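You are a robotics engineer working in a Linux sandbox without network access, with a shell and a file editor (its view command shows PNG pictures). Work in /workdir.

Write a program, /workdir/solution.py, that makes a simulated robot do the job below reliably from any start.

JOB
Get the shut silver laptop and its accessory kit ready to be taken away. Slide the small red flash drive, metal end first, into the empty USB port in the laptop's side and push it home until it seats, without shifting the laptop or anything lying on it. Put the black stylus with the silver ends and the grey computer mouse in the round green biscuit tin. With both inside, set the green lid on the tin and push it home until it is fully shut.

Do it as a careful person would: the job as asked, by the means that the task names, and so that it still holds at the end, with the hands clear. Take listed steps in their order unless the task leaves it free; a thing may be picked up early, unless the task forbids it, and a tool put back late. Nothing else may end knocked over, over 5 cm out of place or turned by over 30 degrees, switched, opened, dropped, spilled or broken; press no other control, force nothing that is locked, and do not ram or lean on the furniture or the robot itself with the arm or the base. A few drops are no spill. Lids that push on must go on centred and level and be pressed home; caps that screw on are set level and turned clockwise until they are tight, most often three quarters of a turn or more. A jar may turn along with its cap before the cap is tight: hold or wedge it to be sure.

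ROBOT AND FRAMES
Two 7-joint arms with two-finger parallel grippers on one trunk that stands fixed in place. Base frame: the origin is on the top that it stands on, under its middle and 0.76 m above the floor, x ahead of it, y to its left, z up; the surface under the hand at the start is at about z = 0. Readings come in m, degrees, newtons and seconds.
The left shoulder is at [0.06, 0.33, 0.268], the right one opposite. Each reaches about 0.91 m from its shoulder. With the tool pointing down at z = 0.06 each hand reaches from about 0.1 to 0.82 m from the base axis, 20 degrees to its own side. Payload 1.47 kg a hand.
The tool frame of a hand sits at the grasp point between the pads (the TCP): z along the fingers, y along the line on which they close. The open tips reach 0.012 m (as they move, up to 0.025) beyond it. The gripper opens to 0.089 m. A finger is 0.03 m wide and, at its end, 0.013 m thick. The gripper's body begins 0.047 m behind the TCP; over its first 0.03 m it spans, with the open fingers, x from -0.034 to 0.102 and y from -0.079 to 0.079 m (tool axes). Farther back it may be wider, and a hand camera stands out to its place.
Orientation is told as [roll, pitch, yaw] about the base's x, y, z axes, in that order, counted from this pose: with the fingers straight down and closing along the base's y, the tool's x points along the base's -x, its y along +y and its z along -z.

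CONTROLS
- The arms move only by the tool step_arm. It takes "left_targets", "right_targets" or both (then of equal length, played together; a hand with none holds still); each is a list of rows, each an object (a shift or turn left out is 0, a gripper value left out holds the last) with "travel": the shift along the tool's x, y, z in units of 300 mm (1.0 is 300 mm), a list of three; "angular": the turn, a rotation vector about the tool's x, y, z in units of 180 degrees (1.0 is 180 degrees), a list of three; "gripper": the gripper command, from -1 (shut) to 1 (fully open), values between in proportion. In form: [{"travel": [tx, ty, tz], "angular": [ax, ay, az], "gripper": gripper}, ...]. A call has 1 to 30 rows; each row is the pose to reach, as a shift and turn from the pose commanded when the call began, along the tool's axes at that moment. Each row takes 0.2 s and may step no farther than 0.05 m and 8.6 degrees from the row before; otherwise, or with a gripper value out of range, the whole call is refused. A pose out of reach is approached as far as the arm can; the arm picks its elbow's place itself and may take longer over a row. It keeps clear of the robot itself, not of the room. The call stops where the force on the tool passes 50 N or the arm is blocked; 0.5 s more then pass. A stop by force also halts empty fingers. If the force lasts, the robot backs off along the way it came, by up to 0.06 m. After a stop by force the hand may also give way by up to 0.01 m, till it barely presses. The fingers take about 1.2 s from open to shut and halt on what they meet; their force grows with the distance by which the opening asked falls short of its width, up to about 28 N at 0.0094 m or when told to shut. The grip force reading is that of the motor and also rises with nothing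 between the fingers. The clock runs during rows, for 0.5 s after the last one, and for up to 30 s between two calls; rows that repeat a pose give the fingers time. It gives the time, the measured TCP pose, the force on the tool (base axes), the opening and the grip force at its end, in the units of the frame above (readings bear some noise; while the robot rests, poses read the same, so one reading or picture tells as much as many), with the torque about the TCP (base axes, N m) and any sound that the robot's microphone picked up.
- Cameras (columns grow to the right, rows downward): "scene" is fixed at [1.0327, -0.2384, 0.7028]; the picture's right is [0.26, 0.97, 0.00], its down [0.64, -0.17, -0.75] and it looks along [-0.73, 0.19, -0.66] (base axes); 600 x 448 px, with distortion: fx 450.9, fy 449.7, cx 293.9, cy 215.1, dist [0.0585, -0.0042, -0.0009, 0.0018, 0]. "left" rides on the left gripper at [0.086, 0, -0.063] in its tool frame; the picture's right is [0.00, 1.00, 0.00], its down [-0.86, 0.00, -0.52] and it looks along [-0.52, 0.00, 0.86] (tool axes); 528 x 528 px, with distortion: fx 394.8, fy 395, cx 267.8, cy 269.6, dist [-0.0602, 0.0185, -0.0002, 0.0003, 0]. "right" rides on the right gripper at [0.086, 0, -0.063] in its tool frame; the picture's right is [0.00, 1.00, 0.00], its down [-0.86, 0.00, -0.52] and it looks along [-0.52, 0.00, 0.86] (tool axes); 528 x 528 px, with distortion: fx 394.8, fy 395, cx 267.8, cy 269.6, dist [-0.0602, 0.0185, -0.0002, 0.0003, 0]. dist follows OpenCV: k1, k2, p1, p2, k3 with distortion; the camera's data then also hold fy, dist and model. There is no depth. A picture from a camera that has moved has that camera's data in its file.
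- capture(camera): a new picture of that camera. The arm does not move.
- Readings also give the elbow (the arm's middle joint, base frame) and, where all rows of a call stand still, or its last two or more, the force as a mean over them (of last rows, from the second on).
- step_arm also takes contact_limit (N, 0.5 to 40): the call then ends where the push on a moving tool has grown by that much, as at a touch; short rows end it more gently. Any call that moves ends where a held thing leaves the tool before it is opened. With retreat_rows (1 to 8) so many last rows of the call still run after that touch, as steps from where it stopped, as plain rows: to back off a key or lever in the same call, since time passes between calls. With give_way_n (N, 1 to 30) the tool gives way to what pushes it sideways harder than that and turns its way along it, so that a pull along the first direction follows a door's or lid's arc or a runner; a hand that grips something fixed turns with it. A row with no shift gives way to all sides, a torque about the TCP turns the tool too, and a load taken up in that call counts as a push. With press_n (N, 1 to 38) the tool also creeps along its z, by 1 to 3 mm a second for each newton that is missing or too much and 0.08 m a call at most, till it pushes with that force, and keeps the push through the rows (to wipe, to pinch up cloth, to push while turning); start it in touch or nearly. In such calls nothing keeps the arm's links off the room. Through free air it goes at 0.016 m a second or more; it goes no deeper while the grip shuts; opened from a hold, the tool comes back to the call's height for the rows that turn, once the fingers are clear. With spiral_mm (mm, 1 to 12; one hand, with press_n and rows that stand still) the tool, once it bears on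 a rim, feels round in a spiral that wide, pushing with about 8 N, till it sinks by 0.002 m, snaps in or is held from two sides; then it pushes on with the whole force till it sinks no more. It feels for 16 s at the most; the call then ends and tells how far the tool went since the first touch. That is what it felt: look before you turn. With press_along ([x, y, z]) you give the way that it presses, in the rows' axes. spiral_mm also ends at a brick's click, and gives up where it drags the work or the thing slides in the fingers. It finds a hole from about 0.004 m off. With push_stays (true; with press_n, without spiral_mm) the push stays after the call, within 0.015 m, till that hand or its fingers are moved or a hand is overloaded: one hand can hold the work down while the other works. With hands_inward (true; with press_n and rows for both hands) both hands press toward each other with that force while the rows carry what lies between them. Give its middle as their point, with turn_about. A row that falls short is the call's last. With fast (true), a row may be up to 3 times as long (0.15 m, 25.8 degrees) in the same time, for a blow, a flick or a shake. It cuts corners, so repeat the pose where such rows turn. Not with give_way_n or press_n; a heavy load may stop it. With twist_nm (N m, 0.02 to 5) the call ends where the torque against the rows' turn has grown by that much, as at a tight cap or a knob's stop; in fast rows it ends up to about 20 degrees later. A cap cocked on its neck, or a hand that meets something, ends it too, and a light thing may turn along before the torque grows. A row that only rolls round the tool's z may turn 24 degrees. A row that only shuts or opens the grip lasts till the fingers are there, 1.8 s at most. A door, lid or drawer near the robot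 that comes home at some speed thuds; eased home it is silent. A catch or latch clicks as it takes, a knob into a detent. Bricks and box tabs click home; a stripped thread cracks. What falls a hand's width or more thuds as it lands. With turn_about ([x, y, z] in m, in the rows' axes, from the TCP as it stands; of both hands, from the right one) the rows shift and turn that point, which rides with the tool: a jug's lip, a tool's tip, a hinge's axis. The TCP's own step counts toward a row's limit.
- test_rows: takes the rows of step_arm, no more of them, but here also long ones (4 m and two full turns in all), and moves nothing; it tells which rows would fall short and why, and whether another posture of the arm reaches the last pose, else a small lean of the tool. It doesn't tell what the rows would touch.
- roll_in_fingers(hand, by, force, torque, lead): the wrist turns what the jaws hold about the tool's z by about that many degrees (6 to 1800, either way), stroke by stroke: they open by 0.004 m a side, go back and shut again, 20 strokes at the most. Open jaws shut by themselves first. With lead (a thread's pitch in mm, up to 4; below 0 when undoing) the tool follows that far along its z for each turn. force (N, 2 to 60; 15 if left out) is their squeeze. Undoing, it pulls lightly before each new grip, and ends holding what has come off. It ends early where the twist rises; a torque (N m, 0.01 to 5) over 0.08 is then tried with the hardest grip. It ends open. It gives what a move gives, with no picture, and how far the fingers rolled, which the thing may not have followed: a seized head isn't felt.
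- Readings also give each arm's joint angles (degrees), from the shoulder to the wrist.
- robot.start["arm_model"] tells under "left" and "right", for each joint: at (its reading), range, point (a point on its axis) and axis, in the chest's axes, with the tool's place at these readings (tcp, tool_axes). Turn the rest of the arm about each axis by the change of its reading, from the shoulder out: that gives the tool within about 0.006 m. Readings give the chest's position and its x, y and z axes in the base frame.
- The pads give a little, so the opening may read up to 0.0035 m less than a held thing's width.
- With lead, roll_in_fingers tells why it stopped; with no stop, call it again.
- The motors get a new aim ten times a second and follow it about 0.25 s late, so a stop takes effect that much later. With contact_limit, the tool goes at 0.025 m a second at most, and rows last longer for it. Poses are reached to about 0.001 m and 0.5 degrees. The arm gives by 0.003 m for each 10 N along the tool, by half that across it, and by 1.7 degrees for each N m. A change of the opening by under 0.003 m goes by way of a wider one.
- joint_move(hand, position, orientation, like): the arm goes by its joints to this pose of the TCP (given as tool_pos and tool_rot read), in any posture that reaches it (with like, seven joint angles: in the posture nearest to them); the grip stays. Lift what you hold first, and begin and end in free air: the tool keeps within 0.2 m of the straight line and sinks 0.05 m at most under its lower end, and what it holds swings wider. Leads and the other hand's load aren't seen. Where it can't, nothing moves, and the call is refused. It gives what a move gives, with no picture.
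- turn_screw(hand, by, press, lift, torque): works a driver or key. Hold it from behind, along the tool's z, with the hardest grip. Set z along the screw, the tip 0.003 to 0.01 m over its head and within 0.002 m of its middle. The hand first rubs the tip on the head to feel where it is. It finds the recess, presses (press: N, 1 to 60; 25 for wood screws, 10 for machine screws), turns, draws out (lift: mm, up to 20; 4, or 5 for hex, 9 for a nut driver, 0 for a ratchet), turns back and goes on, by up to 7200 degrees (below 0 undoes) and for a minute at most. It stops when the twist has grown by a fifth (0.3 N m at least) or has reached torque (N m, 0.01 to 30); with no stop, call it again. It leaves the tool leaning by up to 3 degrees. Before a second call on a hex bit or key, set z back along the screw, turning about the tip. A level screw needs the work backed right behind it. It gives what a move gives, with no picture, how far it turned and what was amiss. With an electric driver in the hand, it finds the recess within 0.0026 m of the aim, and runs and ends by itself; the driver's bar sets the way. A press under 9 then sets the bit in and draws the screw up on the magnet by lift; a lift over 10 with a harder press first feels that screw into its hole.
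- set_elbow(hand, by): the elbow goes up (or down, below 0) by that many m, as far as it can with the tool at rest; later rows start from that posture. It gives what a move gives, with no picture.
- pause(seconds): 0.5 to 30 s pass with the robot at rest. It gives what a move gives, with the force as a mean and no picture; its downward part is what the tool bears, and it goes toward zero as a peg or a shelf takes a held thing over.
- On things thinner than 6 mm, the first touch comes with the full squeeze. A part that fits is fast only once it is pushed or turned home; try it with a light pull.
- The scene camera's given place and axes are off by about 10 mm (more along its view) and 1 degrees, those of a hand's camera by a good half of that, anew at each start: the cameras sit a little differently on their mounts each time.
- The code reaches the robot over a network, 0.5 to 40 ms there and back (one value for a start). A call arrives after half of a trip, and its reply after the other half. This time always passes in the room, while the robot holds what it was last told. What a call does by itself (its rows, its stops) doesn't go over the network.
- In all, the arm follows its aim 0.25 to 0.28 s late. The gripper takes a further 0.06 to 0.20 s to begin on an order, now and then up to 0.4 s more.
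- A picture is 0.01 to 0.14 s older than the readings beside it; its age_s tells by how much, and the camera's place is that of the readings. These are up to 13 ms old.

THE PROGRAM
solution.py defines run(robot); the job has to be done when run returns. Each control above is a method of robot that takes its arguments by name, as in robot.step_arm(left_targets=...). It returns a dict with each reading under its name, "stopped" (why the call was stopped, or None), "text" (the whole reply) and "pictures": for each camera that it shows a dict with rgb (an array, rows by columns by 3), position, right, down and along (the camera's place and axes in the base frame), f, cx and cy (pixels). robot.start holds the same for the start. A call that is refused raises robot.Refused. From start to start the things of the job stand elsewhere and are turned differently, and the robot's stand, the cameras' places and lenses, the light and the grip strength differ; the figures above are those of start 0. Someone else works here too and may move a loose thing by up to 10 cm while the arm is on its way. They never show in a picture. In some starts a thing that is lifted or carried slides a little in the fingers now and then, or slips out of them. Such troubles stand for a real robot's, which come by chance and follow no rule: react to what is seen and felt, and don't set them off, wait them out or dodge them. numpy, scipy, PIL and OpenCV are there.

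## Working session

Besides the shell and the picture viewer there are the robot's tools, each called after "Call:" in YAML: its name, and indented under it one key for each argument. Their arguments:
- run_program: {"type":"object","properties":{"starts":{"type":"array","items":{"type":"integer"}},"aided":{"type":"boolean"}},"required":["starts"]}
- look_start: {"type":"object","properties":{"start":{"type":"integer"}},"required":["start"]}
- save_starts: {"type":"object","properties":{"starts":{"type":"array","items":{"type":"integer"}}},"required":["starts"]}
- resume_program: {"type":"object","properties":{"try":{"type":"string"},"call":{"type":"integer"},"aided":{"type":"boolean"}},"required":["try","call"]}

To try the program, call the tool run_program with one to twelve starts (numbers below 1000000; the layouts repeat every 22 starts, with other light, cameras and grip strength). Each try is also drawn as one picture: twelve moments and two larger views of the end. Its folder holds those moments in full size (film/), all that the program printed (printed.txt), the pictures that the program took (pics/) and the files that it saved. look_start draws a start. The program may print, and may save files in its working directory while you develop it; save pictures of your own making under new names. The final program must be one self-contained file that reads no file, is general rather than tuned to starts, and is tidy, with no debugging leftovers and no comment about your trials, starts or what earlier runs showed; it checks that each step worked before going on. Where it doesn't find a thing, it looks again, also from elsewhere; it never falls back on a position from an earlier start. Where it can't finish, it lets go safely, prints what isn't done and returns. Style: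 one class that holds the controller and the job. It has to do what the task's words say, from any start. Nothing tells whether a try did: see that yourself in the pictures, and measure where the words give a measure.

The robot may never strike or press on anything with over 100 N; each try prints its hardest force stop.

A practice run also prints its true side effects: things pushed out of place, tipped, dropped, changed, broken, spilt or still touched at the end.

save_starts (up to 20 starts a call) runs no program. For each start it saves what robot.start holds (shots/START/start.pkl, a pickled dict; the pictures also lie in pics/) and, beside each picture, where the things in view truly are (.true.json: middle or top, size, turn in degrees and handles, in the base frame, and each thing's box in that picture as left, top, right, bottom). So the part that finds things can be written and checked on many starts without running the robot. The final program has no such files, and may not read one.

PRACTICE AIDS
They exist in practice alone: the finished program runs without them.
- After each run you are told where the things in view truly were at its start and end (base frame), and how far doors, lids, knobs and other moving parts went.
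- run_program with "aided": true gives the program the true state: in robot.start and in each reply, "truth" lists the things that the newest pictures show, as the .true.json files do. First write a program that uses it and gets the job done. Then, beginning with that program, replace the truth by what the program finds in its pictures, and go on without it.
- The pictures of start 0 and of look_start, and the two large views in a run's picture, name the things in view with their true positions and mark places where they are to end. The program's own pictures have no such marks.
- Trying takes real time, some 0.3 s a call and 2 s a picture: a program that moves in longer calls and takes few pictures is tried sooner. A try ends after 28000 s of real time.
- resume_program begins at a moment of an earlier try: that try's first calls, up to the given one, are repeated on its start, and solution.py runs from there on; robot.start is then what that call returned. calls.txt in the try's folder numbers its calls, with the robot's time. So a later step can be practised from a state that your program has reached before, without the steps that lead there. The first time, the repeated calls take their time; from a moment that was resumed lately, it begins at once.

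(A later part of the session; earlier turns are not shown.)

```bash
cd /workdir; cat dev/a_head.py; cat dev/b_see.py
```

```text
"""Plugs the flash drive into the laptop, packs stylus and mouse into the tin and shuts the tin.

A pose of a hand is [x, y, z, yaw, pitch, roll] in m and degrees; at yaw 0 the fingers point down with the
camera behind them on the robot's side, and a positive pitch raises the camera. The place of a thing on the
desk is [x, y, yaw of its long axis].
"""
from collections import namedtuple
from contextlib import suppress
from itertools import combinations, product

import cv2
import numpy as np
from scipy import ndimage
from scipy.optimize import least_squares
from scipy.spatial.transform import Rotation

HANDS = ("left", "right")
OTHER = {"left": "right", "right": "left"}
SIDE = {"left": 1, "right": -1}
DOWN = np.diag([-1.0, 1.0, -1.0])
UP = np.array([0.0, 0.0, 1.0])
OPEN = 0.0888

# Heights of the TCP for moves by the joints, for carrying, and for the look before going down.
CRUISE, CARRY, LOW = 0.27, 0.165, 0.145

PORT_HEIGHT = 0.0093
PLUG_LENGTH = 0.012
TIN_FLOOR = 0.004
LID_TOP = 0.017
LID_RISE = 0.071
COLUMN_RADIUS = 0.095
POST_RADIUS = 0.075

# A thing's outline (half length, half width, corner radius, heights of its lower and upper edge), the tones that
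# fill it, that must not surround it and that end at its edge, the cell size of the search and the score it needs.
Shape = namedtuple("Shape", "length width corner low high fill surround edge cell sure")
SHAPES = {
    "tin": Shape(0.0978, 0.0978, 0.0978, 0.0845, 0.0845, "grey", "grey", "grey", 0.004, 0.15),
    "lid": Shape(0.0995, 0.0995, 0.0995, 0.0055, 0.0155, "green", "green", "green", 0.004, 0.2),
    "laptop": Shape(0.1625, 0.1135, 0.01, 0.007, 0.014, "neutral", "any", "neutral", 0.005, 0.2),
    "mouse": Shape(0.056, 0.0315, 0.03, 0.01, 0.02, "grey", "any", "grey", 0.005, 0.4),
    "stylus": Shape(0.061, 0.0047, 0.002, 0.0045, 0.0045, "black", "any", "neutral", 0.002, 0.36),
    "drive": Shape(0.020, 0.0075, 0.001, 0.001, 0.007, "red", "any", "red", 0.002, 0.36),
}
THINGS = tuple(SHAPES)
SHAPES["plugged drive"] = SHAPES["drive"]._replace(low=0.0068, high=0.0128)
SHAPES["shut lid"] = SHAPES["lid"]._replace(low=0.0055 + LID_RISE, high=0.0155 + LID_RISE)

# How a thing is taken: opening on the way down, opening when held, height of the lowest fingertip corner, and
# the shifts along it, turns from its axis, pitches and rolls of the hand that will do, the preferred one first.
Hold = namedtuple("Hold", "opening width height shifts turns pitches rolls")
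HOLDS = {
    "drive": Hold(0.032, 0.015, 0.001, [-0.013], [0], [0], [0]),
    "stylus": Hold(0.026, 0.0095, 0.0, [0, 0.018, -0.018, 0.034, -0.034], [0, 180], [12, 0, 25, -15, 38], [0, 7, -7]),
    "mouse": Hold(0.084, 0.062, 0.0025, [0, 0.012, -0.012], [0, 180, 15, -15, 165, 195], [12, 0, 25, -12, 35], [0, 10, -10]),
    "lid": Hold(0.046, 0.021, 0.019, [0], range(0, 360, 30), [0, -12, 12, -24], [0]),
}

# What is being carried: by which hand, its name, and the pose at which it was taken.
Load = namedtuple("Load", "hand name taken")


class Job:
    def __init__(self, robot):
        self.robot = robot
        self.state = robot.start
        self.shoulder = {h: np.array(robot.start["arm_model"][h]["point"][0][:2]) for h in HANDS}
        self.mount = {h: np.zeros(6) for h in HANDS}
        self.wood = {}
        self.views = []
        self.places = {}
        self.load = None
        self.snapped = False
        self.packed = np.zeros((0, 3))

    # ---------------------------------------------------------------- geometry

    @staticmethod
    def wrap(angle, period=360.0):
        return (angle + period / 2) % period - period / 2

    @staticmethod
    def axes(pose):
        """The tool's axes in the base frame, as columns."""
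        return DOWN @ Rotation.from_euler("ZYX", np.asarray(pose[3:]) * [-1, 1, 1], degrees=True).as_matrix()

    @staticmethod
    def flat(yaw):
        """Level axes that are turned by yaw, as rows."""
        return Rotation.from_euler("z", -yaw, degrees=True).as_matrix()

    def spot(self, place, local):
        """Base coordinates of points that are given along, across and above a place."""
        return np.asarray(local) @ self.flat(place[2]) + [place[0], place[1], 0.0]

    @staticmethod
    def outside(shape, along, across):
        """Signed distance from a shape's outline."""
        a = np.abs(along) - shape.length + shape.corner
        b = np.abs(across) - shape.width + shape.corner
        return np.hypot(np.maximum(a, 0), np.maximum(b, 0)) + np.minimum(np.maximum(a, b), 0) - shape.corner

    @staticmethod
    def outline(shape, count=160):
        """Evenly spaced points on a shape's outline, and their outward normals."""
        angle = np.radians(np.arange(361.0) + 0.01)
        normal = np.column_stack([np.cos(angle), np.sin(angle)])
        ring = np.sign(normal) * [shape.length - shape.corner, shape.width - shape.corner] + shape.corner * normal
        run = np.r_[0, np.cumsum(np.linalg.norm(np.diff(ring, axis=0), axis=1))]
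        at = np.linspace(0, run[-1], count, endpoint=False)
        angle = np.interp(at, run, angle)
        return (np.column_stack([np.interp(at, run, ring[:, 0]), np.interp(at, run, ring[:, 1]), 0 * at]),
                np.column_stack([np.cos(angle), np.sin(angle), 0 * at]))

    @staticmethod
    def tip(width):
        """How far the fingertips reach beyond the TCP at an opening."""
        return np.sqrt(0.055 ** 2 - (width / 2 - 0.009) ** 2) - 0.0296

    def gripper(self, width):
        """The hand at an opening as boxes in the tool frame, the four of the fingers first."""
        pad, tip = width / 2, self.tip(width)
        boxes = []
        for side in (1, -1):
            boxes.append([(-0.015, 0.015), (side * pad, side * (pad + 0.013)), (tip - 0.035, tip)])
            boxes.append([(-0.017, 0.017), (side * pad, side * (pad + 0.032)), (-0.047, tip - 0.035)])
        span = max(0.055, pad + 0.0345)
        return boxes + [[(-0.034, 0.034), (-span, span), (-0.077, -0.047)],
                        [(0.034, 0.102), (-0.023, 0.023), (-0.095, -0.047)],
                        [(-0.06, 0.04), (-0.06, 0.06), (-0.15, -0.077)]]

    def hull(self, width, margin=0.0):
        """Points through the hand at an opening, in the tool frame."""
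        spans = ([np.linspace(min(s) - margin, max(s) + margin, int(np.ptp(s) / 0.02) + 2) for s in box]
                 for box in self.gripper(width))
        return np.concatenate([list(product(*span)) for span in spans])

    @staticmethod
    def tin_gap(points):
        """How far points that are counted from the tin's foot lie outside its wall and above its rim."""
        return np.linalg.norm(points[..., :2], axis=-1) - SHAPES["tin"].length, points[..., 2] - SHAPES["tin"].high

    # ---------------------------------------------------------------- pictures

    def camera(self, view, mount=None):
        """Place and axes of the camera that took a view, corrected for how it sits on its mount."""
        mount = self.mount[view["hand"]] if mount is None else mount
        lens = np.column_stack([view[key] for key in ("right", "down", "along")])
        return view["position"] + lens @ mount[3:], lens @ Rotation.from_rotvec(mount[:3]).as_matrix()

    def project(self, view, points):
        origin, lens = self.camera(view)
        local = (points - origin) @ lens
        x, y = (local[..., k] / np.maximum(local[..., 2], 1e-3) for k in (0, 1))
        k1, k2, p1, p2, k3 = view["dist"]
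        r = np.minimum(x * x + y * y, 1.5)
        gain = 1 + r * (k1 + r * (k2 + r * k3))
        return (view["cx"] + view["f"] * (x * gain + 2 * p1 * x * y + p2 * (r + 2 * x * x)),
                view["cy"] + view["fy"] * (y * gain + 2 * p2 * x * y + p1 * (r + 2 * y * y)))

    def unhidden(self, view):
        """Mask of the pixels that the hand's own fingers leave free."""
        if "mask" not in view:
            mask = np.ones(view["rgb"].shape[:2], np.uint8)
            for box in self.gripper(view["width"])[:4]:
                corners = view["pose"][:3] + np.array(list(product(*box))) @ self.axes(view["pose"]).T
                pixels = np.column_stack(self.project(view, corners)).astype(np.int32)
                cv2.fillConvexPoly(mask, cv2.convexHull(pixels), 0)
            view["mask"] = cv2.erode(mask, np.ones((9, 9), np.uint8)) > 0
        return view["mask"]

    def colours(self, view, points):
        """Red, green and blue at a two-dimensional array of points; NaN where they are not in view."""
        u, v = (np.clip(c, -9, 9999).astype(np.float32) for c in self.project(view, points))
        image = np.where(self.unhidden(view)[..., None], view["rgb"] + np.float32(3), np.float32("nan"))
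        return np.moveaxis(cv2.remap(image, u, v, cv2.INTER_LINEAR, borderValue=(np.nan,) * 3), -1, 0)

    def tone(self, view, points, name):
        """How well the colour at each point suits a tone, 0 to 1. Colours are judged against the desk's wood."""
        def over(value, limit, soft):
            return np.clip((value - limit) / soft + 0.5, 0, 1)

        red, green, blue = self.colours(view, points)
        wood = self.wood[view["hand"]]
        tint, cool, light = np.log(green / red * wood[0] / wood[1]), blue / green, green / wood[1]
        if name == "wood":
            return over(-tint, -0.22, 0.05) * over(-cool, -0.48, 0.05)
        if name == "green":
            return over(tint, 0.55, 0.3) * over(-cool, -0.74, 0.1)
        if name == "grey":
            return over(tint, 0.29, 0.2) * over(cool, 0.55, 0.25) * over(-tint, -0.72, 0.1) * over(light, 0.4, 0.2)
        shades = {"red": over(cool - tint, 0.82, 0.2) * over(-tint, -0.12, 0.1),
                  "black": over(tint, 0.1, 0.1) * over(cool, 0.5, 0.1) * over(-cool, -1.05, 0.1) * over(-light, -0.75, 0.2)}
        shades["neutral"] = np.maximum(shades["black"], over(tint, 0.27, 0.12))
        shades["any"] = np.maximum(shades["neutral"], shades["red"])
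        return shades[name]

    def calibrate(self):
        """Learns the wood's colour and the cameras' mounts from the grain that several views share."""
        sift = cv2.SIFT_create(1500, contrastThreshold=0.008, edgeThreshold=15)
        marks, samples = [], {hand: [] for hand in HANDS}
        for number, view in enumerate(self.views):
            hue, saturation, value = cv2.split(cv2.cvtColor(view["rgb"], cv2.COLOR_RGB2HSV))
            wood = cv2.medianBlur(((hue < 25) & (saturation > 130) & (value > 40)).astype(np.uint8), 5)
            wood = cv2.erode(wood, np.ones((9, 9), np.uint8))
            samples[view["hand"]].append(view["rgb"][wood > 0][::16])
            keys, codes = sift.detectAndCompute(cv2.cvtColor(view["rgb"], cv2.COLOR_RGB2GRAY), wood)
            if keys:
                matrix = np.array([[view["f"], 0, view["cx"]], [0, view["fy"], view["cy"]], [0, 0, 1]])
                pixels = np.array([[key.pt] for key in keys]) - 0.25
                rays = np.insert(cv2.undistortPoints(pixels, matrix, np.array(view["dist"]))[:, 0], 2, 1, axis=1)
                origin, lens = self.camera(view)
                ways = rays @ lens.T
                marks.append((number, rays, codes / 512, origin - ways * origin[2] / ways[:, 2:]))
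        self.wood = {hand: np.median(np.concatenate(samples[hand]), axis=0) + 3 for hand in HANDS}
        pairs = []
        for (i, rays_i, codes_i, desk_i), (j, rays_j, codes_j, desk_j) in combinations(marks, 2):
            likeness = codes_i @ codes_j.T
            best = likeness.argmax(axis=1)
            good = (likeness.max(axis=1) > 0.9) & (np.linalg.norm(desk_i - desk_j[best], axis=1) < 0.035)
            pairs.append((np.full(good.sum(), i), np.full(good.sum(), j), rays_i[good], rays_j[best[good]]))
        i, j, rays_i, rays_j = (np.concatenate(part) for part in zip(*pairs))

        def misfit(mounts):
            cameras = [self.camera(view, mounts.reshape(2, 6)[HANDS.index(view["hand"])]) for view in self.views]
            origins, lenses = (np.array(part) for part in zip(*cameras))
            ways = np.einsum("nij,nj->ni", lenses[i], rays_i)
            seen = np.einsum("nji,nj->ni", lenses[j], origins[i] - ways * origins[i, 2:] / ways[:, 2:] - origins[j])
            return np.r_[400 * (seen[:, :2] / seen[:, 2:] - rays_j[:, :2]).ravel(), 30 * mounts]

        mounts = np.zeros(12)
        for scale in (5.0, 2.0, 0.8):
            mounts = least_squares(misfit, mounts, loss="cauchy", f_scale=scale, x_scale=0.01).x
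        self.mount = dict(zip(HANDS, mounts.reshape(2, 6)))

    # ---------------------------------------------------------------- finding things

    def chart(self, views, points, tone):
        """A tone at the points, averaged over views with the steepest and nearest counting most."""
        total = weight = 1e-12
        for view in views:
            value = self.tone(view, points, tone)
            ray = points - self.camera(view)[0]
            share = np.isfinite(value) * ray[..., 2] ** 4 / np.einsum("...i,...i", ray, ray) ** 3
            total, weight = total + share * np.nan_to_num(value), weight + share
        return np.where(weight > 1e-9, total / weight, np.nan)

    def search(self, name, views, near=None):
        """The likeliest places of a thing, best first: it fills its shape and stands out from what is round it."""
        shape = SHAPES[name]
        cell, border = shape.cell, 0.012
        if near is None:
            xs, ys = np.arange(-0.1, 0.85, cell), np.arange(-0.8, 0.8, cell)
        else:
            xs, ys = (np.arange(c - 0.14 - shape.length, c + 0.14 + shape.length, cell) for c in near[:2])
        grid = np.stack(np.meshgrid(xs, ys, [shape.high], indexing="ij"), axis=-1)[:, :, 0]
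        fill, surround = (np.nan_to_num(self.chart(views, grid, tone), nan=0.3).astype(np.float32)
                          for tone in (shape.fill, shape.surround))
        reach = int((np.hypot(shape.length, shape.width) + border) / cell) + 2
        offsets = np.moveaxis(np.mgrid[-reach:reach + 1, -reach:reach + 1], 0, -1) * cell
        yaws = [0.0] if shape.length == shape.width else np.arange(0.0, 180.0, 5.0)
        best, best_yaw = np.full(fill.shape, -1.0), np.zeros(fill.shape)
        for yaw in yaws:
            along, across = np.moveaxis(offsets @ self.flat(yaw)[:2, :2].T, -1, 0)
            distance = self.outside(shape, along, across)
            inner = (distance < -0.0015) & (np.abs(along) < (0.036 if name == "stylus" else 1))
            outer = (distance > 0.003) & (distance < border)
            score = cv2.filter2D(fill, -1, inner / inner.sum()) * (1 - cv2.filter2D(surround, -1, outer / outer.sum())) ** 2
            best, best_yaw = np.maximum(best, score), np.where(score > best, yaw, best_yaw)
        peaks = np.argwhere((best == ndimage.maximum_filter(best, int(0.08 / cell))) & (best > 0.2))
        found = [(best[a, b], np.array([xs[a], ys[b], best_yaw[a, b]])) for a, b in peaks]
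        return sorted(found, key=lambda item: -item[0])[:3]

    def edges(self, view, points, normals, span, tone):
        """Where a tone ends along each normal (NaN if it does not), and which of the points are in view."""
        steps = np.linspace(-span, span, 41)
        profile = self.tone(view, points[:, None] + normals[:, None] * steps[:, None], tone)
        seen = np.isfinite(profile).all(axis=1)
        fall = np.nan_to_num(-np.diff(profile, axis=1))
        strength = ndimage.convolve1d(fall, np.ones(19), axis=1, mode="constant")
        window = np.abs(np.arange(40) - strength.argmax(axis=1)[:, None]) <= 9
        drop = np.maximum(fall, 0) * window + 1e-9
        shift = drop @ (steps[1:] + steps[:-1]) / 2 / drop.sum(axis=1)
        return np.where(strength.max(axis=1) > 0.5, shift, np.nan), seen

    def trace(self, shape, view, place):
        """Fits a shape's outline to the edges in a view: its place, and how much of the outline agrees."""
        points, normals = self.outline(shape)
        place = np.array(place, float)
        for span in shape.cell * np.array([4.0, 2.0, 1.0]):
            facing = normals @ self.flat(place[2])
            rim = self.spot(place, points)
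            rim[:, 2] = np.where(np.einsum("ni,ni->n", facing, self.camera(view)[0] - rim) > 0, shape.low, shape.high)
            shift, seen = self.edges(view, rim, facing, span, shape.edge)
            found = seen & np.isfinite(shift)
            if found.mean() < 0.15:
                return place, 0.0
            design = np.column_stack([facing[:, :2], np.cross(points, normals)[:, 2], np.ones(len(points))])[found]
            fit = least_squares(lambda x: np.r_[design @ x - shift[found], x * [0.1, 0.1, 0.003, 2]], np.zeros(4),
                                loss="cauchy", f_scale=span / 5, x_scale=[1e-3, 1e-3, 1e-2, 1e-3]).x
            place += [fit[0], fit[1], np.degrees(fit[2])]
        agree = np.sum(np.abs(design @ fit - shift[found]) < 0.6 * span)
        return place, agree / max(seen.sum(), 0.55 * len(points))

    def locate(self, name, views, near=None, strictness=1.0):
        """Notes where the views show a thing, if they do."""
        shape = SHAPES[name]
        guesses = self.search(name, views, near)
        if near is not None:
            guesses.append((max([0.62] + [score for score, at in guesses if np.linalg.norm(at[:2] - near[:2]) < 0.02]), near))
        best = needed = strictness * shape.sure
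        self.notes = []  # DEV
        for score, guess in guesses:
            traces = [self.trace(shape, view, guess) for view in views]
            traces = sorted((t for t in traces if t[1] > 0.45), key=lambda t: -t[1])[:3]
            if not traces:
                continue
            place = np.median([t[0] for t in traces], axis=0)
            if name == "drive":
                ends = self.spot(place, list(product((0.026, -0.026), (-0.003, 0, 0.003), [0.005]))).reshape(2, 3, 3)
                metal = np.nan_to_num(self.chart(views, ends, "grey")).mean(axis=1)
                place[2] += 180.0 * metal.argmax()
                score *= metal.max() > 0.3
            if score * traces[0][1] > best:
                best, self.places[name] = score * traces[0][1], place
            self.notes.append(f'{score:.2f}/{traces[0][1]:.2f}')  # DEV
        self.log('  locate', name, best > needed, self.places.get(name), *self.notes)
        return best > needed

    def port_in(self, view, side, reach):
        """The middle of a port's dark mouth within reach of a place on the laptop's side, or None."""
        cell = 0.0002
        along, up = np.arange(-reach - 0.008, reach + 0.008, cell), np.arange(-0.003, 0.021, cell)
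        grid = self.spot(side, np.stack(np.meshgrid([0.0], along, up, indexing="ij"), axis=-1)[0])
        shade = np.log(self.colours(view, grid).sum(axis=0))

        def patch(wide, high, sideways, upward):
            size = (round(wide / cell), round(high / cell))
            mean = ndimage.uniform_filter(np.nan_to_num(shade), size) / np.maximum(
                ndimage.uniform_filter(np.isfinite(shade) * 1.0, size), 1e-6)
            return ndimage.shift(mean, (-sideways / cell, -upward / cell), order=1)

        mouth = np.maximum.reduce([patch(0.004, 0.003, k, 0) for k in (-0.0036, 0, 0.0036)])
        frame = [patch(0.001, 0.003, k * 0.007, 0) for k in (-1, 1)] + [patch(0.010, 0.001, 0, k * 0.0034) for k in (-1, 1)]
        score = np.where(np.isfinite(shade) & (np.abs(up - PORT_HEIGHT) < 0.004), np.minimum.reduce(frame) - mouth, 0)
        a, b = np.unravel_index(score.argmax(), score.shape)
        self.log('  port score', score[a, b], along[a], up[b])
        if score[a, b] < 0.5:
            return None
        labels = ndimage.label(score > 0.7 * score[a, b])[0]
        origin = self.camera(view)[0]
        ray = grid[labels == labels[a, b]].mean(axis=0) - origin
        return np.r_[(origin + ray * (PORT_HEIGHT - origin[2]) / ray[2])[:2], side[2]]

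    def drive_in_hand(self, view, front):
        """How far the held drive's red body ends beyond a point in the tool frame; NaN if that is not seen."""
        axes = self.axes(view["pose"])
        points = view["pose"][:3] + (front + np.linspace(-0.004, 0.004, 9)[:, None] * [0, 1, 0]) @ axes.T
        shifts = self.edges(view, points, np.tile(-axes[:, 0], (9, 1)), 0.007, "red")[0]
        return np.nanmedian(shifts) if np.isfinite(shifts).any() else np.nan

    def in_tin(self, name, view):
        """Whether a thing's outline shows on the smooth floor of the tin; if so, the room it takes is noted."""
        shape, cell = SHAPES[name], 0.001
        offsets = np.moveaxis(np.mgrid[-100:101, -100:101], 0, -1) * cell
        floor = np.insert(offsets + self.places["tin"][:2], 2, TIN_FLOOR + shape.low, axis=2)
        slope = ndimage.gaussian_gradient_magnitude(np.log(self.colours(view, floor).sum(axis=0)), 1.0)
        marks = (slope > (0.07 if name == "stylus" else 0.045)) & (np.linalg.norm(offsets, axis=2) < 0.088)
        marks = ndimage.binary_dilation(marks, iterations=2) * 1.0
        found = []
        for yaw in np.arange(0.0, 180.0, 4.0):
            ring = np.abs(self.outside(shape, *np.moveaxis(offsets @ self.flat(yaw)[:2, :2].T, -1, 0))) < cell
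            share = cv2.filter2D(marks, -1, ring / ring.sum(), borderType=cv2.BORDER_CONSTANT)
            found.append((share.max(), [*offsets.reshape(-1, 2)[share.argmax()], yaw]))
        share, place = max(found)
        self.log('in tin', name, round(share, 2), np.array(place))
        if share > 0.8:
            self.packed = self.spot(place, self.outline(shape, 24)[0])
        return share > 0.8
```

```bash
cd /workdir; cat dev/c_move.py
```

```text
    # ---------------------------------------------------------------- moving

    def pose(self, hand):
        turn = Rotation.from_euler("xyz", self.state[hand + "_tool_rot"], degrees=True).as_matrix()
        angles = Rotation.from_matrix(DOWN @ turn @ DOWN).as_euler("ZYX", degrees=True)
        return np.r_[self.state[hand + "_tool_pos"], angles * [-1, 1, 1]]

    def width(self, hand):
        return self.state[hand + "_grip_width"]

    @staticmethod
    def raised(pose, height):
        return np.r_[pose[:2], height, pose[3:]]

    def polar(self, hand, point):
        """Distance and bearing of a point from a hand's shoulder."""
        dx, dy = point[:2] - self.shoulder[hand]
        return np.hypot(dx, dy), np.degrees(np.arctan2(dy, dx))

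    def twist(self, hand, pose):
        """The roll of the wrist at a pose when the elbow is straight up."""
        return self.wrap(self.polar(hand, pose)[1] - pose[3] + 180.0)

    def stretch(self, hand, point):
        """How awkwardly near to a shoulder or far from it a point is."""
        radius = self.polar(hand, point)[0]
        return abs(radius - 0.42) + max(20 * (0.23 - radius), 12 * (radius - 0.63), 0)

    def strain(self, hand, pose):
        """How far a pose is from those that the arm reaches with ease."""
        twist = abs(self.twist(hand, pose))
        return self.stretch(hand, pose[:3] - 0.25 * self.axes(pose)[:, 2]) + twist / 900 + max(twist - 160, 0) / 30

    def intrusion(self, points):
        """How deep points lie in the room that is kept free round the arms' columns and the post between them."""
        uprights = [(column, COLUMN_RADIUS + 0.01) for column in self.shoulder.values()] + [(np.zeros(2), POST_RADIUS)]
        return max(max(radius - np.linalg.norm(points[:, :2] - axis, axis=1).min(), 0) for axis, radius in uprights)

    def divide(self, start, path, step, turn):
        poses = []
        for end in path:
            gap = end - start
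            count = int(np.ceil(max(np.linalg.norm(gap[:3]) / step, np.linalg.norm(gap[3:]) / turn, 1)))
            poses += [start + gap * (k + 1) / count for k in range(count)]
            start = end
        return poses

    def rows(self, hand, poses):
        here = self.pose(hand)
        axes, turn, rows = self.axes(here), np.zeros(3), []
        for pose in poses:
            short = Rotation.from_matrix(axes.T @ self.axes(pose)).as_rotvec() / np.pi
            long = short * (1 - 2 / max(np.linalg.norm(short), 1e-9))
            turn = long if np.linalg.norm(long - turn) < np.linalg.norm(short - turn) else short
            rows.append({"travel": ((pose[:3] - here[:3]) @ axes / 0.3).tolist(), "angular": turn.tolist()})
        return rows

    def step(self, hand, rows, **options):
        self.state = self.robot.step_arm(**{hand + "_targets": rows}, **options)
        self.snapped |= "snap" in str(self.state.get("heard"))

    def nearest(self, hand, pose):
        """The same pose, with its yaw counted the short way from the hand's."""
        yaw = self.pose(hand)[3]
        return np.r_[pose[:3], yaw + self.wrap(pose[3] - yaw), pose[4:]]

    def reaches(self, hand, path, any_posture=False):
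        poses = path if any_posture else self.divide(self.pose(hand), path, 0.2, 45.0)
        try:
            text = self.robot.test_rows(**{hand + "_targets": self.rows(hand, poses)})["text"]
        except self.robot.Refused:
            return False
        return "every row is in reach" in text or (any_posture and "another posture of the arm reaches" in text)

    def follow(self, hand, path, step=0.03, **options):
        """Moves along a path; False if the hand was stopped or fell short."""
        poses = self.divide(self.pose(hand), path, step, 7.0)
        while poses:
            part, poses = self.divide(self.pose(hand), [self.nearest(hand, poses[0])], 0.045, 8.0) + poses[1:24], poses[24:]
            self.step(hand, self.rows(hand, part), **options)
            if self.state["stopped"] or "out of reach" in self.state["text"]:
                self.log('  stop', hand, self.pose(hand), str(self.state["stopped"])[:90], self.state.get('heard'))
                return False
        return True

    def move(self, hand, pose, step=0.03, **options):
        return self.follow(hand, [self.nearest(hand, pose)], step, **options)

    def rise(self, hand):
        """Lifts a hand straight up, and then toward its shoulder if the arm is too short for that."""
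        if self.pose(hand)[2] < CRUISE - 0.005 and not self.move(hand, self.raised(self.pose(hand), CRUISE)):
            pose = self.raised(self.pose(hand), CRUISE)
            radius = self.polar(hand, pose)[0]
            if not self.state["stopped"] and radius > 0.55:
                pose[:2] += (self.shoulder[hand] - pose[:2]) * 0.1 / radius
            self.move(hand, pose)

    def grip(self, hand, width):
        if width == 0 or abs(self.width(hand) - width) > 0.003:
            self.step(hand, [{"gripper": float(np.clip(2 * width / OPEN - 1, -1, 1))}] * 3)

    def aloof(self, hand, pose):
        """A pose drawn back from the other arm's shoulder, which a move by the joints might graze."""
        lack = max(0.3 - self.polar(OTHER[hand], pose)[0], 0)
        return pose + 0.7 * lack * np.array([1, SIDE[hand], 0, 0, 0, 0])

    def swing(self, hand, pose):
        """Goes by the joints, high over the desk, to the plainest posture for a pose."""
        self.rise(hand)
        start, end, side = self.aloof(hand, self.pose(hand)), self.aloof(hand, pose), SIDE[hand]
        if not np.allclose(start, self.pose(hand)):
            self.move(hand, start)
        like = [-side * self.polar(hand, end)[1], -10.0, 0.0, 110.0, 0.0, 80.0, -side * self.twist(hand, end)]
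        turn = Rotation.from_matrix(self.axes(end) @ DOWN).as_euler("xyz", degrees=True)
        try:
            self.state = self.robot.joint_move(hand=hand, position=end[:3].tolist(), orientation=turn.tolist(),
                                               like=[float(angle) for angle in like])
        except self.robot.Refused:
            self.log('  swing refused', hand, pose)
            return False
        if self.state["stopped"]: self.log('SWING STOPPED blocked', hand, pose, self.pose(hand))  # DEV
        if self.state["stopped"] or np.allclose(end, pose):
            return not self.state["stopped"]
        return self.reaches(hand, [self.nearest(hand, pose)]) and self.move(hand, pose)

    def park(self, hand):
        """Turns an arm out to its own side, where it is in nobody's way."""
        (x, y), side = self.shoulder[hand], SIDE[hand]
        rest = np.array([x + 0.06, y + side * 0.44, 0.34, -side * 95.0, 0, 0])
        if np.linalg.norm(self.pose(hand)[:3] - rest[:3]) > 0.02 and not self.swing(hand, rest):
            self.swing(hand, np.array([x + 0.36, y, 0.34, 180.0, 0, 0]))
            self.swing(hand, rest)

    def hover(self, hand, pose):
        """Brings a hand to a high pose with the other one out of the way."""
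        self.park(OTHER[hand])
        if self.swing(hand, pose):
            return True
        x, y = self.shoulder[hand]
        return (self.reaches(hand, [pose], any_posture=True)
                and self.swing(hand, np.array([x + 0.36, y, 0.34, 180.0, 0, 0])) and self.swing(hand, pose))

    def ways(self, hand, goal, height):
        """Paths to over a goal at a height, round the arm's own foot, one for each way that the wrist can turn."""
        start = self.raised(self.pose(hand), height)
        (near, bearing), (far, heading) = self.polar(hand, start), self.polar(hand, goal)
        sweep = self.wrap(heading - bearing)
        joint = -SIDE[hand] * self.state[hand + "_joint angles"][6]
        twist = joint + self.wrap(self.twist(hand, start) - joint) + sweep
        turns = [self.wrap(goal[3] - start[3]) + full for full in (0, -360, 360)]
        for turn in sorted((t for t in turns if abs(twist - t) < 215), key=lambda t: abs(twist - t) + 0.15 * abs(t)):
            end = np.r_[goal[:2], height, start[3] + turn, goal[4:]]
            shares = np.linspace(0, 1, int(abs(sweep) // 15) + 2)
            way = start + shares[:, None] * (end - start)
            angles = np.radians(bearing + shares * sweep)
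            way[:, :2] = self.shoulder[hand] + ((near + shares * (far - near)) * [np.cos(angles), np.sin(angles)]).T
            yield list(way)

    def carry(self, hand, goals, height=CARRY):
        """Carries what is held to over the first goal that the hand can then go down to, and returns that goal."""
        for goal in goals:
            for way in self.ways(hand, goal, height):
                if self.reaches(hand, way + [self.raised(way[-1], goal[2])]):
                    return goal if self.follow(hand, way) else None
        for goal in goals:
            if (self.reaches(hand, [goal], any_posture=True) and self.hover(hand, self.raised(goal, CRUISE))
                    and self.reaches(hand, [self.nearest(hand, goal)])):
                return goal if self.move(hand, self.raised(goal, height)) else None
        return None

    def lower(self, hand, goal, force=3.0):
        """Goes down to a pose, slowly at the end, or till a touch repeats; tells how far above the pose it ended."""
        left = self.pose(hand)[2] - goal[2]
        for _ in range(4):
            if left < 0.012 or self.move(hand, self.raised(goal, goal[2] + 0.008), contact_limit=force):
                self.move(hand, goal, 0.0015, contact_limit=force)
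            before, left = left, self.pose(hand)[2] - goal[2]
            if left < 0.004 or before - left < 0.003:
                break
        return left

    def press(self, hand, way, force, **options):
        """Pushes along a way in the base frame till the hand goes no farther."""
        self.step(hand, [{}] * 8, press_n=force, press_along=(way @ self.axes(self.pose(hand))).tolist(), **options)
        self.log(' pressed', self.pose(hand), self.state.get("heard"), str(self.state["stopped"])[30:80], [v for k, v in self.state.items() if 'went' in k or k == hand + '_mean force'])

    # ---------------------------------------------------------------- looking

    def look(self, hand):
        self.state = self.robot.pause(seconds=0.5)
        picture = self.robot.capture(camera=hand)["pictures"][hand]
        self.views.append(dict(picture, hand=hand, pose=self.pose(hand), width=self.width(hand)))
        return self.views[-1]

    def survey(self):
        """Looks over the desk with both hands from places all round, and returns the views."""
        stations = [(0.40, 0.25, 0.30, 85, 10, 0), (0.33, 0.13, 0.34, 180, 0, 0), (0.60, 0.12, 0.34, 170, 20, 0),
                    (0.42, 0.26, 0.27, 180, 10, 18), (0.42, 0.24, 0.27, 265, 0, -15), (0.60, 0.42, 0.36, 190, 20, 0),
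                    (0.38, 0.52, 0.34, 180, 5, 0)]
        views = []
        for hand in sorted(HANDS, key=lambda h: -abs(self.pose(h)[1])):
            side = SIDE[hand]
            if self.width(hand) < OPEN - 0.005:
                self.rise(hand)
                self.grip(hand, OPEN)
            for x, y, z, yaw, pitch, roll in stations:
                if self.hover(hand, np.array([x, side * y, z, -side * yaw, pitch, side * roll])):
                    views.append(self.look(hand))
        return views

    def vantages(self, place):
        """Hands and poses from which a camera looks steeply down on a place, the easiest first."""
        options = []
        for hand, twist, pitch in product(HANDS, range(-120, 121, 40), (24, 12, 0)):
            pose = np.array([0, 0, 0.3, self.polar(hand, place)[1] + 180.0 - twist, pitch, 0])
            lens, ray = np.array([[0.086, 0, -0.063], [-0.42, 0, 0.91]]) @ self.axes(pose).T
            pose[:2] = place[:2] - (lens - ray * (pose[2] + lens[2]) / ray[2])[:2]
            options.append((self.strain(hand, pose) - pitch / 100, hand, pose))
        return [option[1:] for option in sorted(options, key=lambda option: option[0])]

    def inspect(self, name):
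        """Looks for a thing from above its last place, and then once more from another side."""
        tried = []
        for hand, pose in self.vantages(self.places[name])[:12]:
            if len(tried) < 2 and all(abs(self.wrap(pose[3] - yaw)) > 60 for yaw in tried) and self.hover(hand, pose):
                self.grip(hand, OPEN)
                if self.locate(name, [self.look(hand)], self.places[name]):
                    return True
                tried.append(pose[3])
        return False

    def find(self, name):
        """Finds a thing afresh: where it last was, or else anywhere on the desk."""
        if not (name in self.places and self.inspect(name)) and not self.locate(name, self.survey()):
            raise RuntimeError(f"the {name} was not found")
```

```bash
cd /workdir; cat dev/d_job.py; cat dev/z_dev.py
```

```text
    # ---------------------------------------------------------------- taking things

    def crowding(self, name, poses, width):
        """For each pose, how much of the hand lies where no view has shown the bare desk behind it."""
        place, hull = self.places[name], self.hull(width, 0.003)
        points = np.array([pose[:3] + hull @ self.axes(pose).T for pose in poses])
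        points[..., 2] = np.maximum(points[..., 2], 0.003)
        along, across, height = np.moveaxis((points - [*place[:2], 0]) @ self.flat(place[2]).T, -1, 0)
        free = (height > 0.18) | (self.outside(SHAPES[name], along, across) < 0.004 + 0.3 * height)
        for view in self.views:
            free |= self.tone(view, points, "wood") > 0.9
        return np.sum(~free * np.interp(height, (0.02, 0.06, 0.12), (3.0, 1.0, 0.1)), axis=1)

    def grasp(self, name, style):
        """The pose that takes a thing, at its present place, in a style of (shift, turn, pitch, roll)."""
        hold, place = HOLDS[name], self.places[name]
        shift, turn, pitch, roll = style
        pose = np.array([0, 0, 0, (0 if name == "lid" else place[2]) + turn, pitch, roll], float)
        sines = np.abs(np.sin(np.radians([pitch, roll])))
        height = hold.height + sines @ [0.015, hold.width / 2 + 0.013]
        inset = 0.01 if name in ("mouse", "lid") else 0.0
        axis = self.axes(pose)[:, 2]
        pose[:3] = self.spot(place, [shift, 0, height]) - axis * self.tip(hold.width) + axis * [1, 1, 0] * inset
        return pose

    def grasps(self, name, bound, failed):
        """Hands and styles for taking a thing to where it is bound, the best first and unlike those that failed."""
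        hold = HOLDS[name]
        styles = list(product(hold.shifts, hold.turns, hold.pitches, hold.rolls))
        poses = [self.grasp(name, style) for style in styles]
        hull, options = self.hull(hold.opening), []
        for style, pose, crowding in zip(styles, poses, self.crowding(name, poses, hold.opening)):
            points = pose[:3] + hull @ self.axes(pose).T
            room = np.maximum(*self.tin_gap(points - [*self.places["tin"][:2], 0])).min()
            shift, turn, pitch, roll = style
            cost = (crowding / 12 + 500 * max(0.006 - room, 0) + 40 * self.intrusion(points) + 15 * abs(shift) + abs(roll) / 12
                    + abs(self.wrap(turn, 30 if name == "lid" else 180)) / 15 + abs(pitch - hold.pitches[0]) / 40
                    + sum(0.3 * (turn == other[1]) * (1 + (style == other)) for other in failed))
            options += [(cost + self.strain(hand, pose) + self.stretch(hand, bound), hand, style) for hand in HANDS]
            self.why = {**getattr(self, 'why', {}), style: (round(cost, 2), round(crowding, 1), round(room, 3), round(self.intrusion(points), 3))}  # DEV
        return [option[1:] for option in sorted(options)]

    def approach(self, name, grasps):
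        """Hovers over the first grasp that its hand can go down to, and returns that hand and the grasp's style."""
        for hand, style in grasps[:150]:
            pose = self.grasp(name, style)
            self.park(OTHER[hand])
            self.rise(hand)
            self.grip(hand, HOLDS[name].opening)
            if (self.reaches(hand, [pose], any_posture=True) and self.hover(hand, self.raised(pose, CRUISE))
                    and self.reaches(hand, [self.nearest(hand, pose)])):
                self.log('approach', name, hand, style, self.why[style], np.round(self.state[hand + "_joint angles"]))
                return hand, style
        raise RuntimeError(f"the {name} is out of reach")

    def stays(self, hand, name, style, slack, strictness):
        """Looks at a thing again; True if its grasp is still within some slack of where it was thought to be."""
        before = self.grasp(name, style)
        if not self.locate(name, [self.look(hand)], self.places[name], strictness):
            return False
        shift = self.grasp(name, style) - before
        self.log(' descend', name, 'shift', shift * [1000, 1000, 1000, 1, 1, 1])
        along, across, _ = self.flat(before[3]) @ shift[:3]
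        return np.hypot(along * (0.5 if name == "stylus" else 1), across) < slack and abs(self.wrap(shift[3])) < 12

    def descend(self, hand, name, style, leeway):
        """Goes down to a grasp in two stages and looks after each, but for the lid, which by then fills the view."""
        return (self.move(hand, self.raised(self.grasp(name, style), LOW))
                and self.stays(hand, name, style, 0.015, 1.0)
                and self.lower(hand, self.grasp(name, style)) < leeway
                and (name == "lid" or self.stays(hand, name, style, 0.2 * HOLDS[name].opening, 0.7)))

    def holds(self, hand, name):
        return abs(self.width(hand) - HOLDS[name].width) < 0.001 + 0.12 * HOLDS[name].width

    def take_up(self, hand, name):
        """Takes a gripped thing as the load, and draws it clear of the arms' columns, which widen above the desk."""
        taken = self.pose(hand)
        for column in self.shoulder.values():
            place = self.places[name]
            rim = self.spot(place, self.outline(SHAPES[name])[0])[:, :2]
            lack = COLUMN_RADIUS - np.linalg.norm(rim - column, axis=1).min()
            if lack > 0:
                shift = (place[:2] - column) * lack / np.linalg.norm(place[:2] - column)
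                self.log('draw clear', shift)
                self.move(hand, self.raised(taken, taken[2] + 0.008))
                self.move(hand, taken + [*shift, 0.014, 0, 0, 0], contact_limit=5.0)
                self.places[name] = place + [*(self.pose(hand) - taken)[:2], 0]
                taken = self.raised(self.pose(hand), taken[2])
        self.load = Load(hand, name, taken)

    def pick(self, name, bound):
        """Finds a thing and grips it where it lies. Later tries allow for its lying on top of something flat."""
        failed = []
        for _ in range(7):
            self.find(name)
            hand, style = self.approach(name, self.grasps(name, bound, failed))
            if self.descend(hand, name, style, 0.003 + 0.004 * len(failed)):
                self.grip(hand, 0.0)
                self.log(' closed', name, self.width(hand), self.pose(hand))
                if self.holds(hand, name):
                    return self.take_up(hand, name)
                self.grip(hand, HOLDS[name].opening)
            failed.append(style)
            self.rise(hand)
        raise RuntimeError(f"the {name} could not be picked up")

    def let_go(self):
        """Opens the fingers a little, notes where the load is left and lifts the hand clear."""
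        (hand, name, taken), self.load = self.load, None
        pose = self.pose(hand)
        self.places[name] = np.r_[pose[:2], self.places[name][2] + pose[3] - taken[3]]
        self.grip(hand, self.width(hand) + 0.012)
        self.rise(hand)

    def set_down(self, here=False):
        """Sets the load down if it is still held, on the bare desk here or else where it was taken, and lets go."""
        hand, name, taken = self.load
        self.log('set down', name, self.holds(hand, name), self.width(hand))

        def landed():
            return not self.holds(hand, name) or self.lower(hand, self.raised(self.pose(hand), taken[2] - 0.001), 2.0) < 0.006

        if not (here and landed()) and self.holds(hand, name):
            self.carry(hand, [taken])
            landed()
        self.let_go()

    # ---------------------------------------------------------------- the flash drive

    def find_port(self):
        """Looks along the laptop's sides, the one nearer the drive first; a port's yaw points into the laptop."""
        laptop = self.places["laptop"]
        sides = [np.r_[self.spot(laptop, [sign * SHAPES["laptop"].length, 0, 0])[:2], laptop[2] + 90 * (1 + sign)]
                 for sign in (1, -1)]
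        sides.sort(key=lambda side: np.linalg.norm(side[:2] - self.places["drive"][:2]))
        for side, shift in product(sides, (0.0, -0.06, 0.06)):
            pose = np.r_[self.spot(side, [-0.05, shift, 0.115]), side[2], -20.0, 0]
            for hand in sorted(HANDS, key=lambda h: self.strain(h, pose)):
                if self.hover(hand, self.raised(pose, CRUISE)) and self.reaches(hand, [self.nearest(hand, pose)]):
                    self.grip(hand, OPEN)
                    self.move(hand, self.raised(pose, CARRY))
                    self.move(hand, pose, contact_limit=3.0)
                    port = self.port_in(self.look(hand), side, SHAPES["laptop"].width - 0.01)
                    self.log('port', port)
                    if port is not None:
                        return port
                    break
        raise RuntimeError("no empty port was found")

    def insert(self, port, slack):
        """Takes the drive to the port and pushes it home, unless it has slid by more than some slack on the way."""
        hand, name, taken = self.load
        front = (self.spot(self.places[name], [SHAPES[name].length, 0, SHAPES[name].high]) - taken[:3]) @ self.axes(taken)
        front[1] = 0.0
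        first = self.drive_in_hand(self.look(hand), front)

        def before(gap):
            tcp = self.spot(port, [front[0] - PLUG_LENGTH - gap, 0, taken[2] + PORT_HEIGHT - 0.0035])
            return np.r_[tcp, port[2], taken[4], 0]

        wait = before(0.016)
        near = np.linalg.norm(taken[:2] - wait[:2]) < 0.04 and abs(self.wrap(taken[3] - port[2])) < 20
        if not (self.carry(hand, [wait], wait[2] + 0.005 if near else CARRY) is not None
                and self.holds(hand, name) and self.lower(hand, wait) < 0.0025):
            return False
        view = self.look(hand)
        self.log('at port: slide', first * 1000, (self.drive_in_hand(view, front) - first) * 1000, self.pose(hand) - self.nearest(hand, wait))
        if np.nan_to_num(abs(self.drive_in_hand(view, front) - first), nan=0.0025) > slack:
            return False
        mouth = self.port_in(view, port, 0.005)
        port = port if mouth is None else mouth
        inward = self.flat(port[2])[0]
        self.move(hand, before(0.0025), 0.003, contact_limit=3.0)
        self.snapped = False
        self.press(hand, inward, 7.0, spiral_mm=4.0 if mouth is None else 3.0)
        depth = (self.pose(hand) - before(0.0))[:3] @ inward
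        self.log('depth', depth, mouth)
        if self.snapped and abs(depth - PLUG_LENGTH) < 0.005:
            self.places["plugged drive"] = np.r_[self.spot(port, [-SHAPES[name].length, 0, 0])[:2], port[2]]
            return True
        self.move(hand, np.r_[self.pose(hand)[:3] - inward * max(depth + 0.016, 0), self.pose(hand)[3:]], 0.004)
        return False

    def plug_in(self):
        for _ in range(2):
            port = self.find_port()
            for slack in (0.001, 0.0015, 0.002, 0.003):
                self.pick("drive", self.spot(port, [-0.033, 0, 0]))
                if self.insert(port, slack):
                    return self.let_go()
                self.set_down(here=True)
            self.find("laptop")
        raise RuntimeError("the drive would not seat in the port")

    # ---------------------------------------------------------------- the tin

    def clash(self, pose, body):
        """The cost of a pose over the tin's foot in room for the other thing: the stylus belongs at the wall."""
        points = (pose[:3] + body @ self.axes(pose).T) * [1, 1, 0]
        if self.load.name == "stylus":
            return -25 * np.linalg.norm(points, axis=1).min()
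        along, across, _ = ((self.packed - points.mean(axis=0)) @ self.flat(pose[3]).T).T
        return 80 * (0.02 - self.outside(SHAPES["mouse"], along, across).min(initial=0.02))

    def berths(self, body):
        """Poses that lay the load on the tin's floor with room for the hand, the best first."""
        hand, name, taken = self.load
        hull = np.r_[self.hull(self.width(hand) + 0.012), body]
        fits = []
        for pitch, roll in product({taken[4], np.clip(taken[4], -13, 13)}, (0, 12, -12) if name == "stylus" else {taken[5], 0}):
            points = hull @ self.axes([0, 0, 0, 0, pitch, roll]).T
            for along, across in product(np.arange(-0.05, 0.051, 0.005), repeat=2):
                tcp = np.array([along, across, TIN_FLOOR - points[:, 2].min()])
                radial, above = self.tin_gap(tcp + points)
                cramp = 100 * max(0.012 - np.maximum(-radial, above).min(), 0)
                fits.append((cramp + abs(pitch - taken[4]) / 25 + abs(roll - taken[5]) / 100, tcp, pitch, roll))
        least = min(fit[0] for fit in fits)
        options = []
        for yaw in taken[3] + np.arange(0.0, 360.0, 15.0):
            poses = [(cost, np.r_[tcp @ self.flat(yaw), yaw, pitch, roll]) for cost, tcp, pitch, roll in fits if cost < least + 0.6]
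            cost, goal = min(((cost + self.clash(pose, body), pose) for cost, pose in poses), key=lambda pair: pair[0])
            goal[:2] += self.places["tin"][:2]
            turn = abs(self.twist(hand, goal) - self.twist(hand, taken))
            options.append((cost + self.strain(hand, goal) + turn / 500, goal))
        self.log('berth', name, round(least, 2), min(options, key=lambda option: option[0]))
        return [option[1] for option in sorted(options, key=lambda option: option[0])]

    def lay_in(self):
        """Carries the load to the tin, makes sure where the tin is, and lowers it; True once it is on the floor."""
        hand, name, taken = self.load
        body = (self.spot(self.places[name], self.outline(SHAPES[name], 24)[0]) - taken[:3]) @ self.axes(taken)
        for _ in range(3):
            tin = self.places["tin"]
            goal = self.carry(hand, self.berths(body))
            if goal is None or not self.holds(hand, name):
                return False
            if not any(self.move(hand, self.raised(goal, height)) and self.locate("tin", [self.look(hand)], tin)
                       for height in (CARRY, CRUISE)):
                return False
            if np.linalg.norm(self.places["tin"][:2] - tin[:2]) < 0.004:
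                self.move(hand, self.raised(goal, LOW))
                if self.lower(hand, self.raised(goal, goal[2] - 0.001), 2.0) < 0.025:
                    self.log(' lowered', self.pose(hand)[2] - goal[2], self.width(hand))
                    return True
        return False

    def stow(self, name):
        for _ in range(5):
            self.pick(name, self.places["tin"])
            if self.lay_in():
                self.let_go()
            else:
                self.set_down()
            count = len(self.views)
            self.find("tin")
            if any(self.in_tin(name, view) for view in self.views[count:]):
                return
            over_tin = np.linalg.norm(self.places[name][:2] - self.places["tin"][:2]) < 0.08
            if over_tin and not self.locate(name, self.survey()):
                return
        raise RuntimeError(f"the {name} could not be put in the tin")

    def seat_lid(self):
        """Carries the lid to the tin, feels it over the rim and pushes it down by its knob; True once it is down."""
        hand, name, taken = self.load
        middle = ([*self.places[name][:2], 0] - taken[:3]) @ self.axes(taken) * [1, 0, 1]
        goals = [taken + [0, 0, 0, turn, 0, 0] for turn in range(-180, 180, 15)]
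        for goal in goals:
            goal[:3] = [*self.places["tin"][:2], LID_RISE] - self.axes(goal) @ middle
        goals.sort(key=lambda goal: self.strain(hand, goal) + abs(goal[3] - taken[3]) / 300)
        goal = self.carry(hand, goals, CARRY + 0.01)
        self.snapped = False
        for spiral in (4.0, 6.0, 8.0, 10.0):
            if goal is None or not self.holds(hand, name):
                return False
            self.move(hand, self.raised(goal, self.pose(hand)[2] + 0.008))
            on_rim = self.lower(hand, self.raised(goal, goal[2] + 0.006)) > 0.003
            self.log('lid lowered', self.pose(hand) - self.nearest(hand, goal), self.snapped)
            self.press(hand, -UP, 14.0, **({"spiral_mm": spiral} if on_rim else {}))
            self.log('lid pushed', self.pose(hand) - self.nearest(hand, goal), self.snapped)
            if self.snapped:
                return True
            if self.pose(hand)[2] < goal[2] + 0.005:
                goal[:2] = self.pose(hand)[:2]
        return self.pose(hand)[2] < goal[2] + 0.005

    def press_home(self, hand):
        """Presses the lid with the tips of the open fingers, whose height then tells whether it is fully shut."""
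        self.grip(hand, HOLDS["lid"].opening)
        pose = self.pose(hand)
        home = self.raised(pose, LID_RISE + LID_TOP - (self.hull(self.width(hand)) @ self.axes(pose)[2]).min())
        if self.lower(hand, home) < 0.005:
            self.log('lid felt', self.pose(hand)[2] - home[2])
            self.press(hand, -UP, 16.0)
        self.log('lid pressed', self.pose(hand)[2] - home[2])
        if self.pose(hand)[2] - home[2] < (0.003 if self.snapped else 0.001):
            return True
        self.move(hand, self.raised(self.pose(hand), self.pose(hand)[2] + 0.003))
        self.grip(hand, 0.0)
        return False

    def shut_tin(self):
        for _ in range(4):
            self.pick("lid", self.places["tin"])
            if self.seat_lid() and self.press_home(self.load.hand):
                self.places["shut lid"] = self.places["tin"]
                return self.let_go()
            self.set_down()
            self.find("tin")
        raise RuntimeError("the lid would not shut")

    # ---------------------------------------------------------------- the job

    def prepare(self):
        views = self.survey()
        self.calibrate()
        for name in THINGS:
            if not self.locate(name, views):
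                self.find(name)

    def review(self):
        """Looks from above at the lid and the drive, which must have stayed where they were put."""
        for name in ("shut lid", "plugged drive"):
            place = self.places[name]
            if not self.inspect(name) or np.linalg.norm(self.places[name][:2] - place[:2]) > 0.01:
                raise RuntimeError(f"the {name} is not seen in its place")
            self.log('review', name, (self.places[name] - place) * [1000, 1000, 1])

    def run(self):
        steps = [("find the things", self.prepare),
                 ("plug in the flash drive", self.plug_in),
                 ("put the stylus in the tin", lambda: self.stow("stylus")),
                 ("put the mouse in the tin", lambda: self.stow("mouse")),
                 ("shut the tin", self.shut_tin),
                 ("confirm the result", self.review)]
        for number, (_, step) in enumerate(steps):
            try:
                step()
            except (RuntimeError, ValueError, self.robot.Refused) as trouble:
                self.log('TROUBLE', trouble)
                print(f"Stopped because {trouble}. Not done: {', '.join(what for what, _ in steps[number:])}.")
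                with suppress(self.robot.Refused):
                    if self.load:
                        self.set_down()
                    for hand in HANDS:
                        self.rise(hand)
                return
        print("The drive is plugged in, and the tin is shut with the stylus and the mouse inside.")

    def log(self, *a):
        np.set_printoptions(precision=4, suppress=True, linewidth=200)
        print(f"[{self.state['time']:.0f}]", *a, file=self.logfile, flush=True)


def run(robot):
    import pickle, traceback
    job = Job(robot)
    job.logfile = open('log.txt', 'w')
    try:
        job.run()
    except Exception:
        traceback.print_exc(file=job.logfile)
        print(traceback.format_exc()[-600:])
    job.logfile.close()
    pickle.dump(dict(views=[{k: v for k, v in w.items() if k != 'mask'} for w in job.views], mount=job.mount, wood=job.wood, places=job.places,
                     start={k: v for k, v in robot.start.items() if k != 'pictures'}), open('all.pkl', 'wb'))
```

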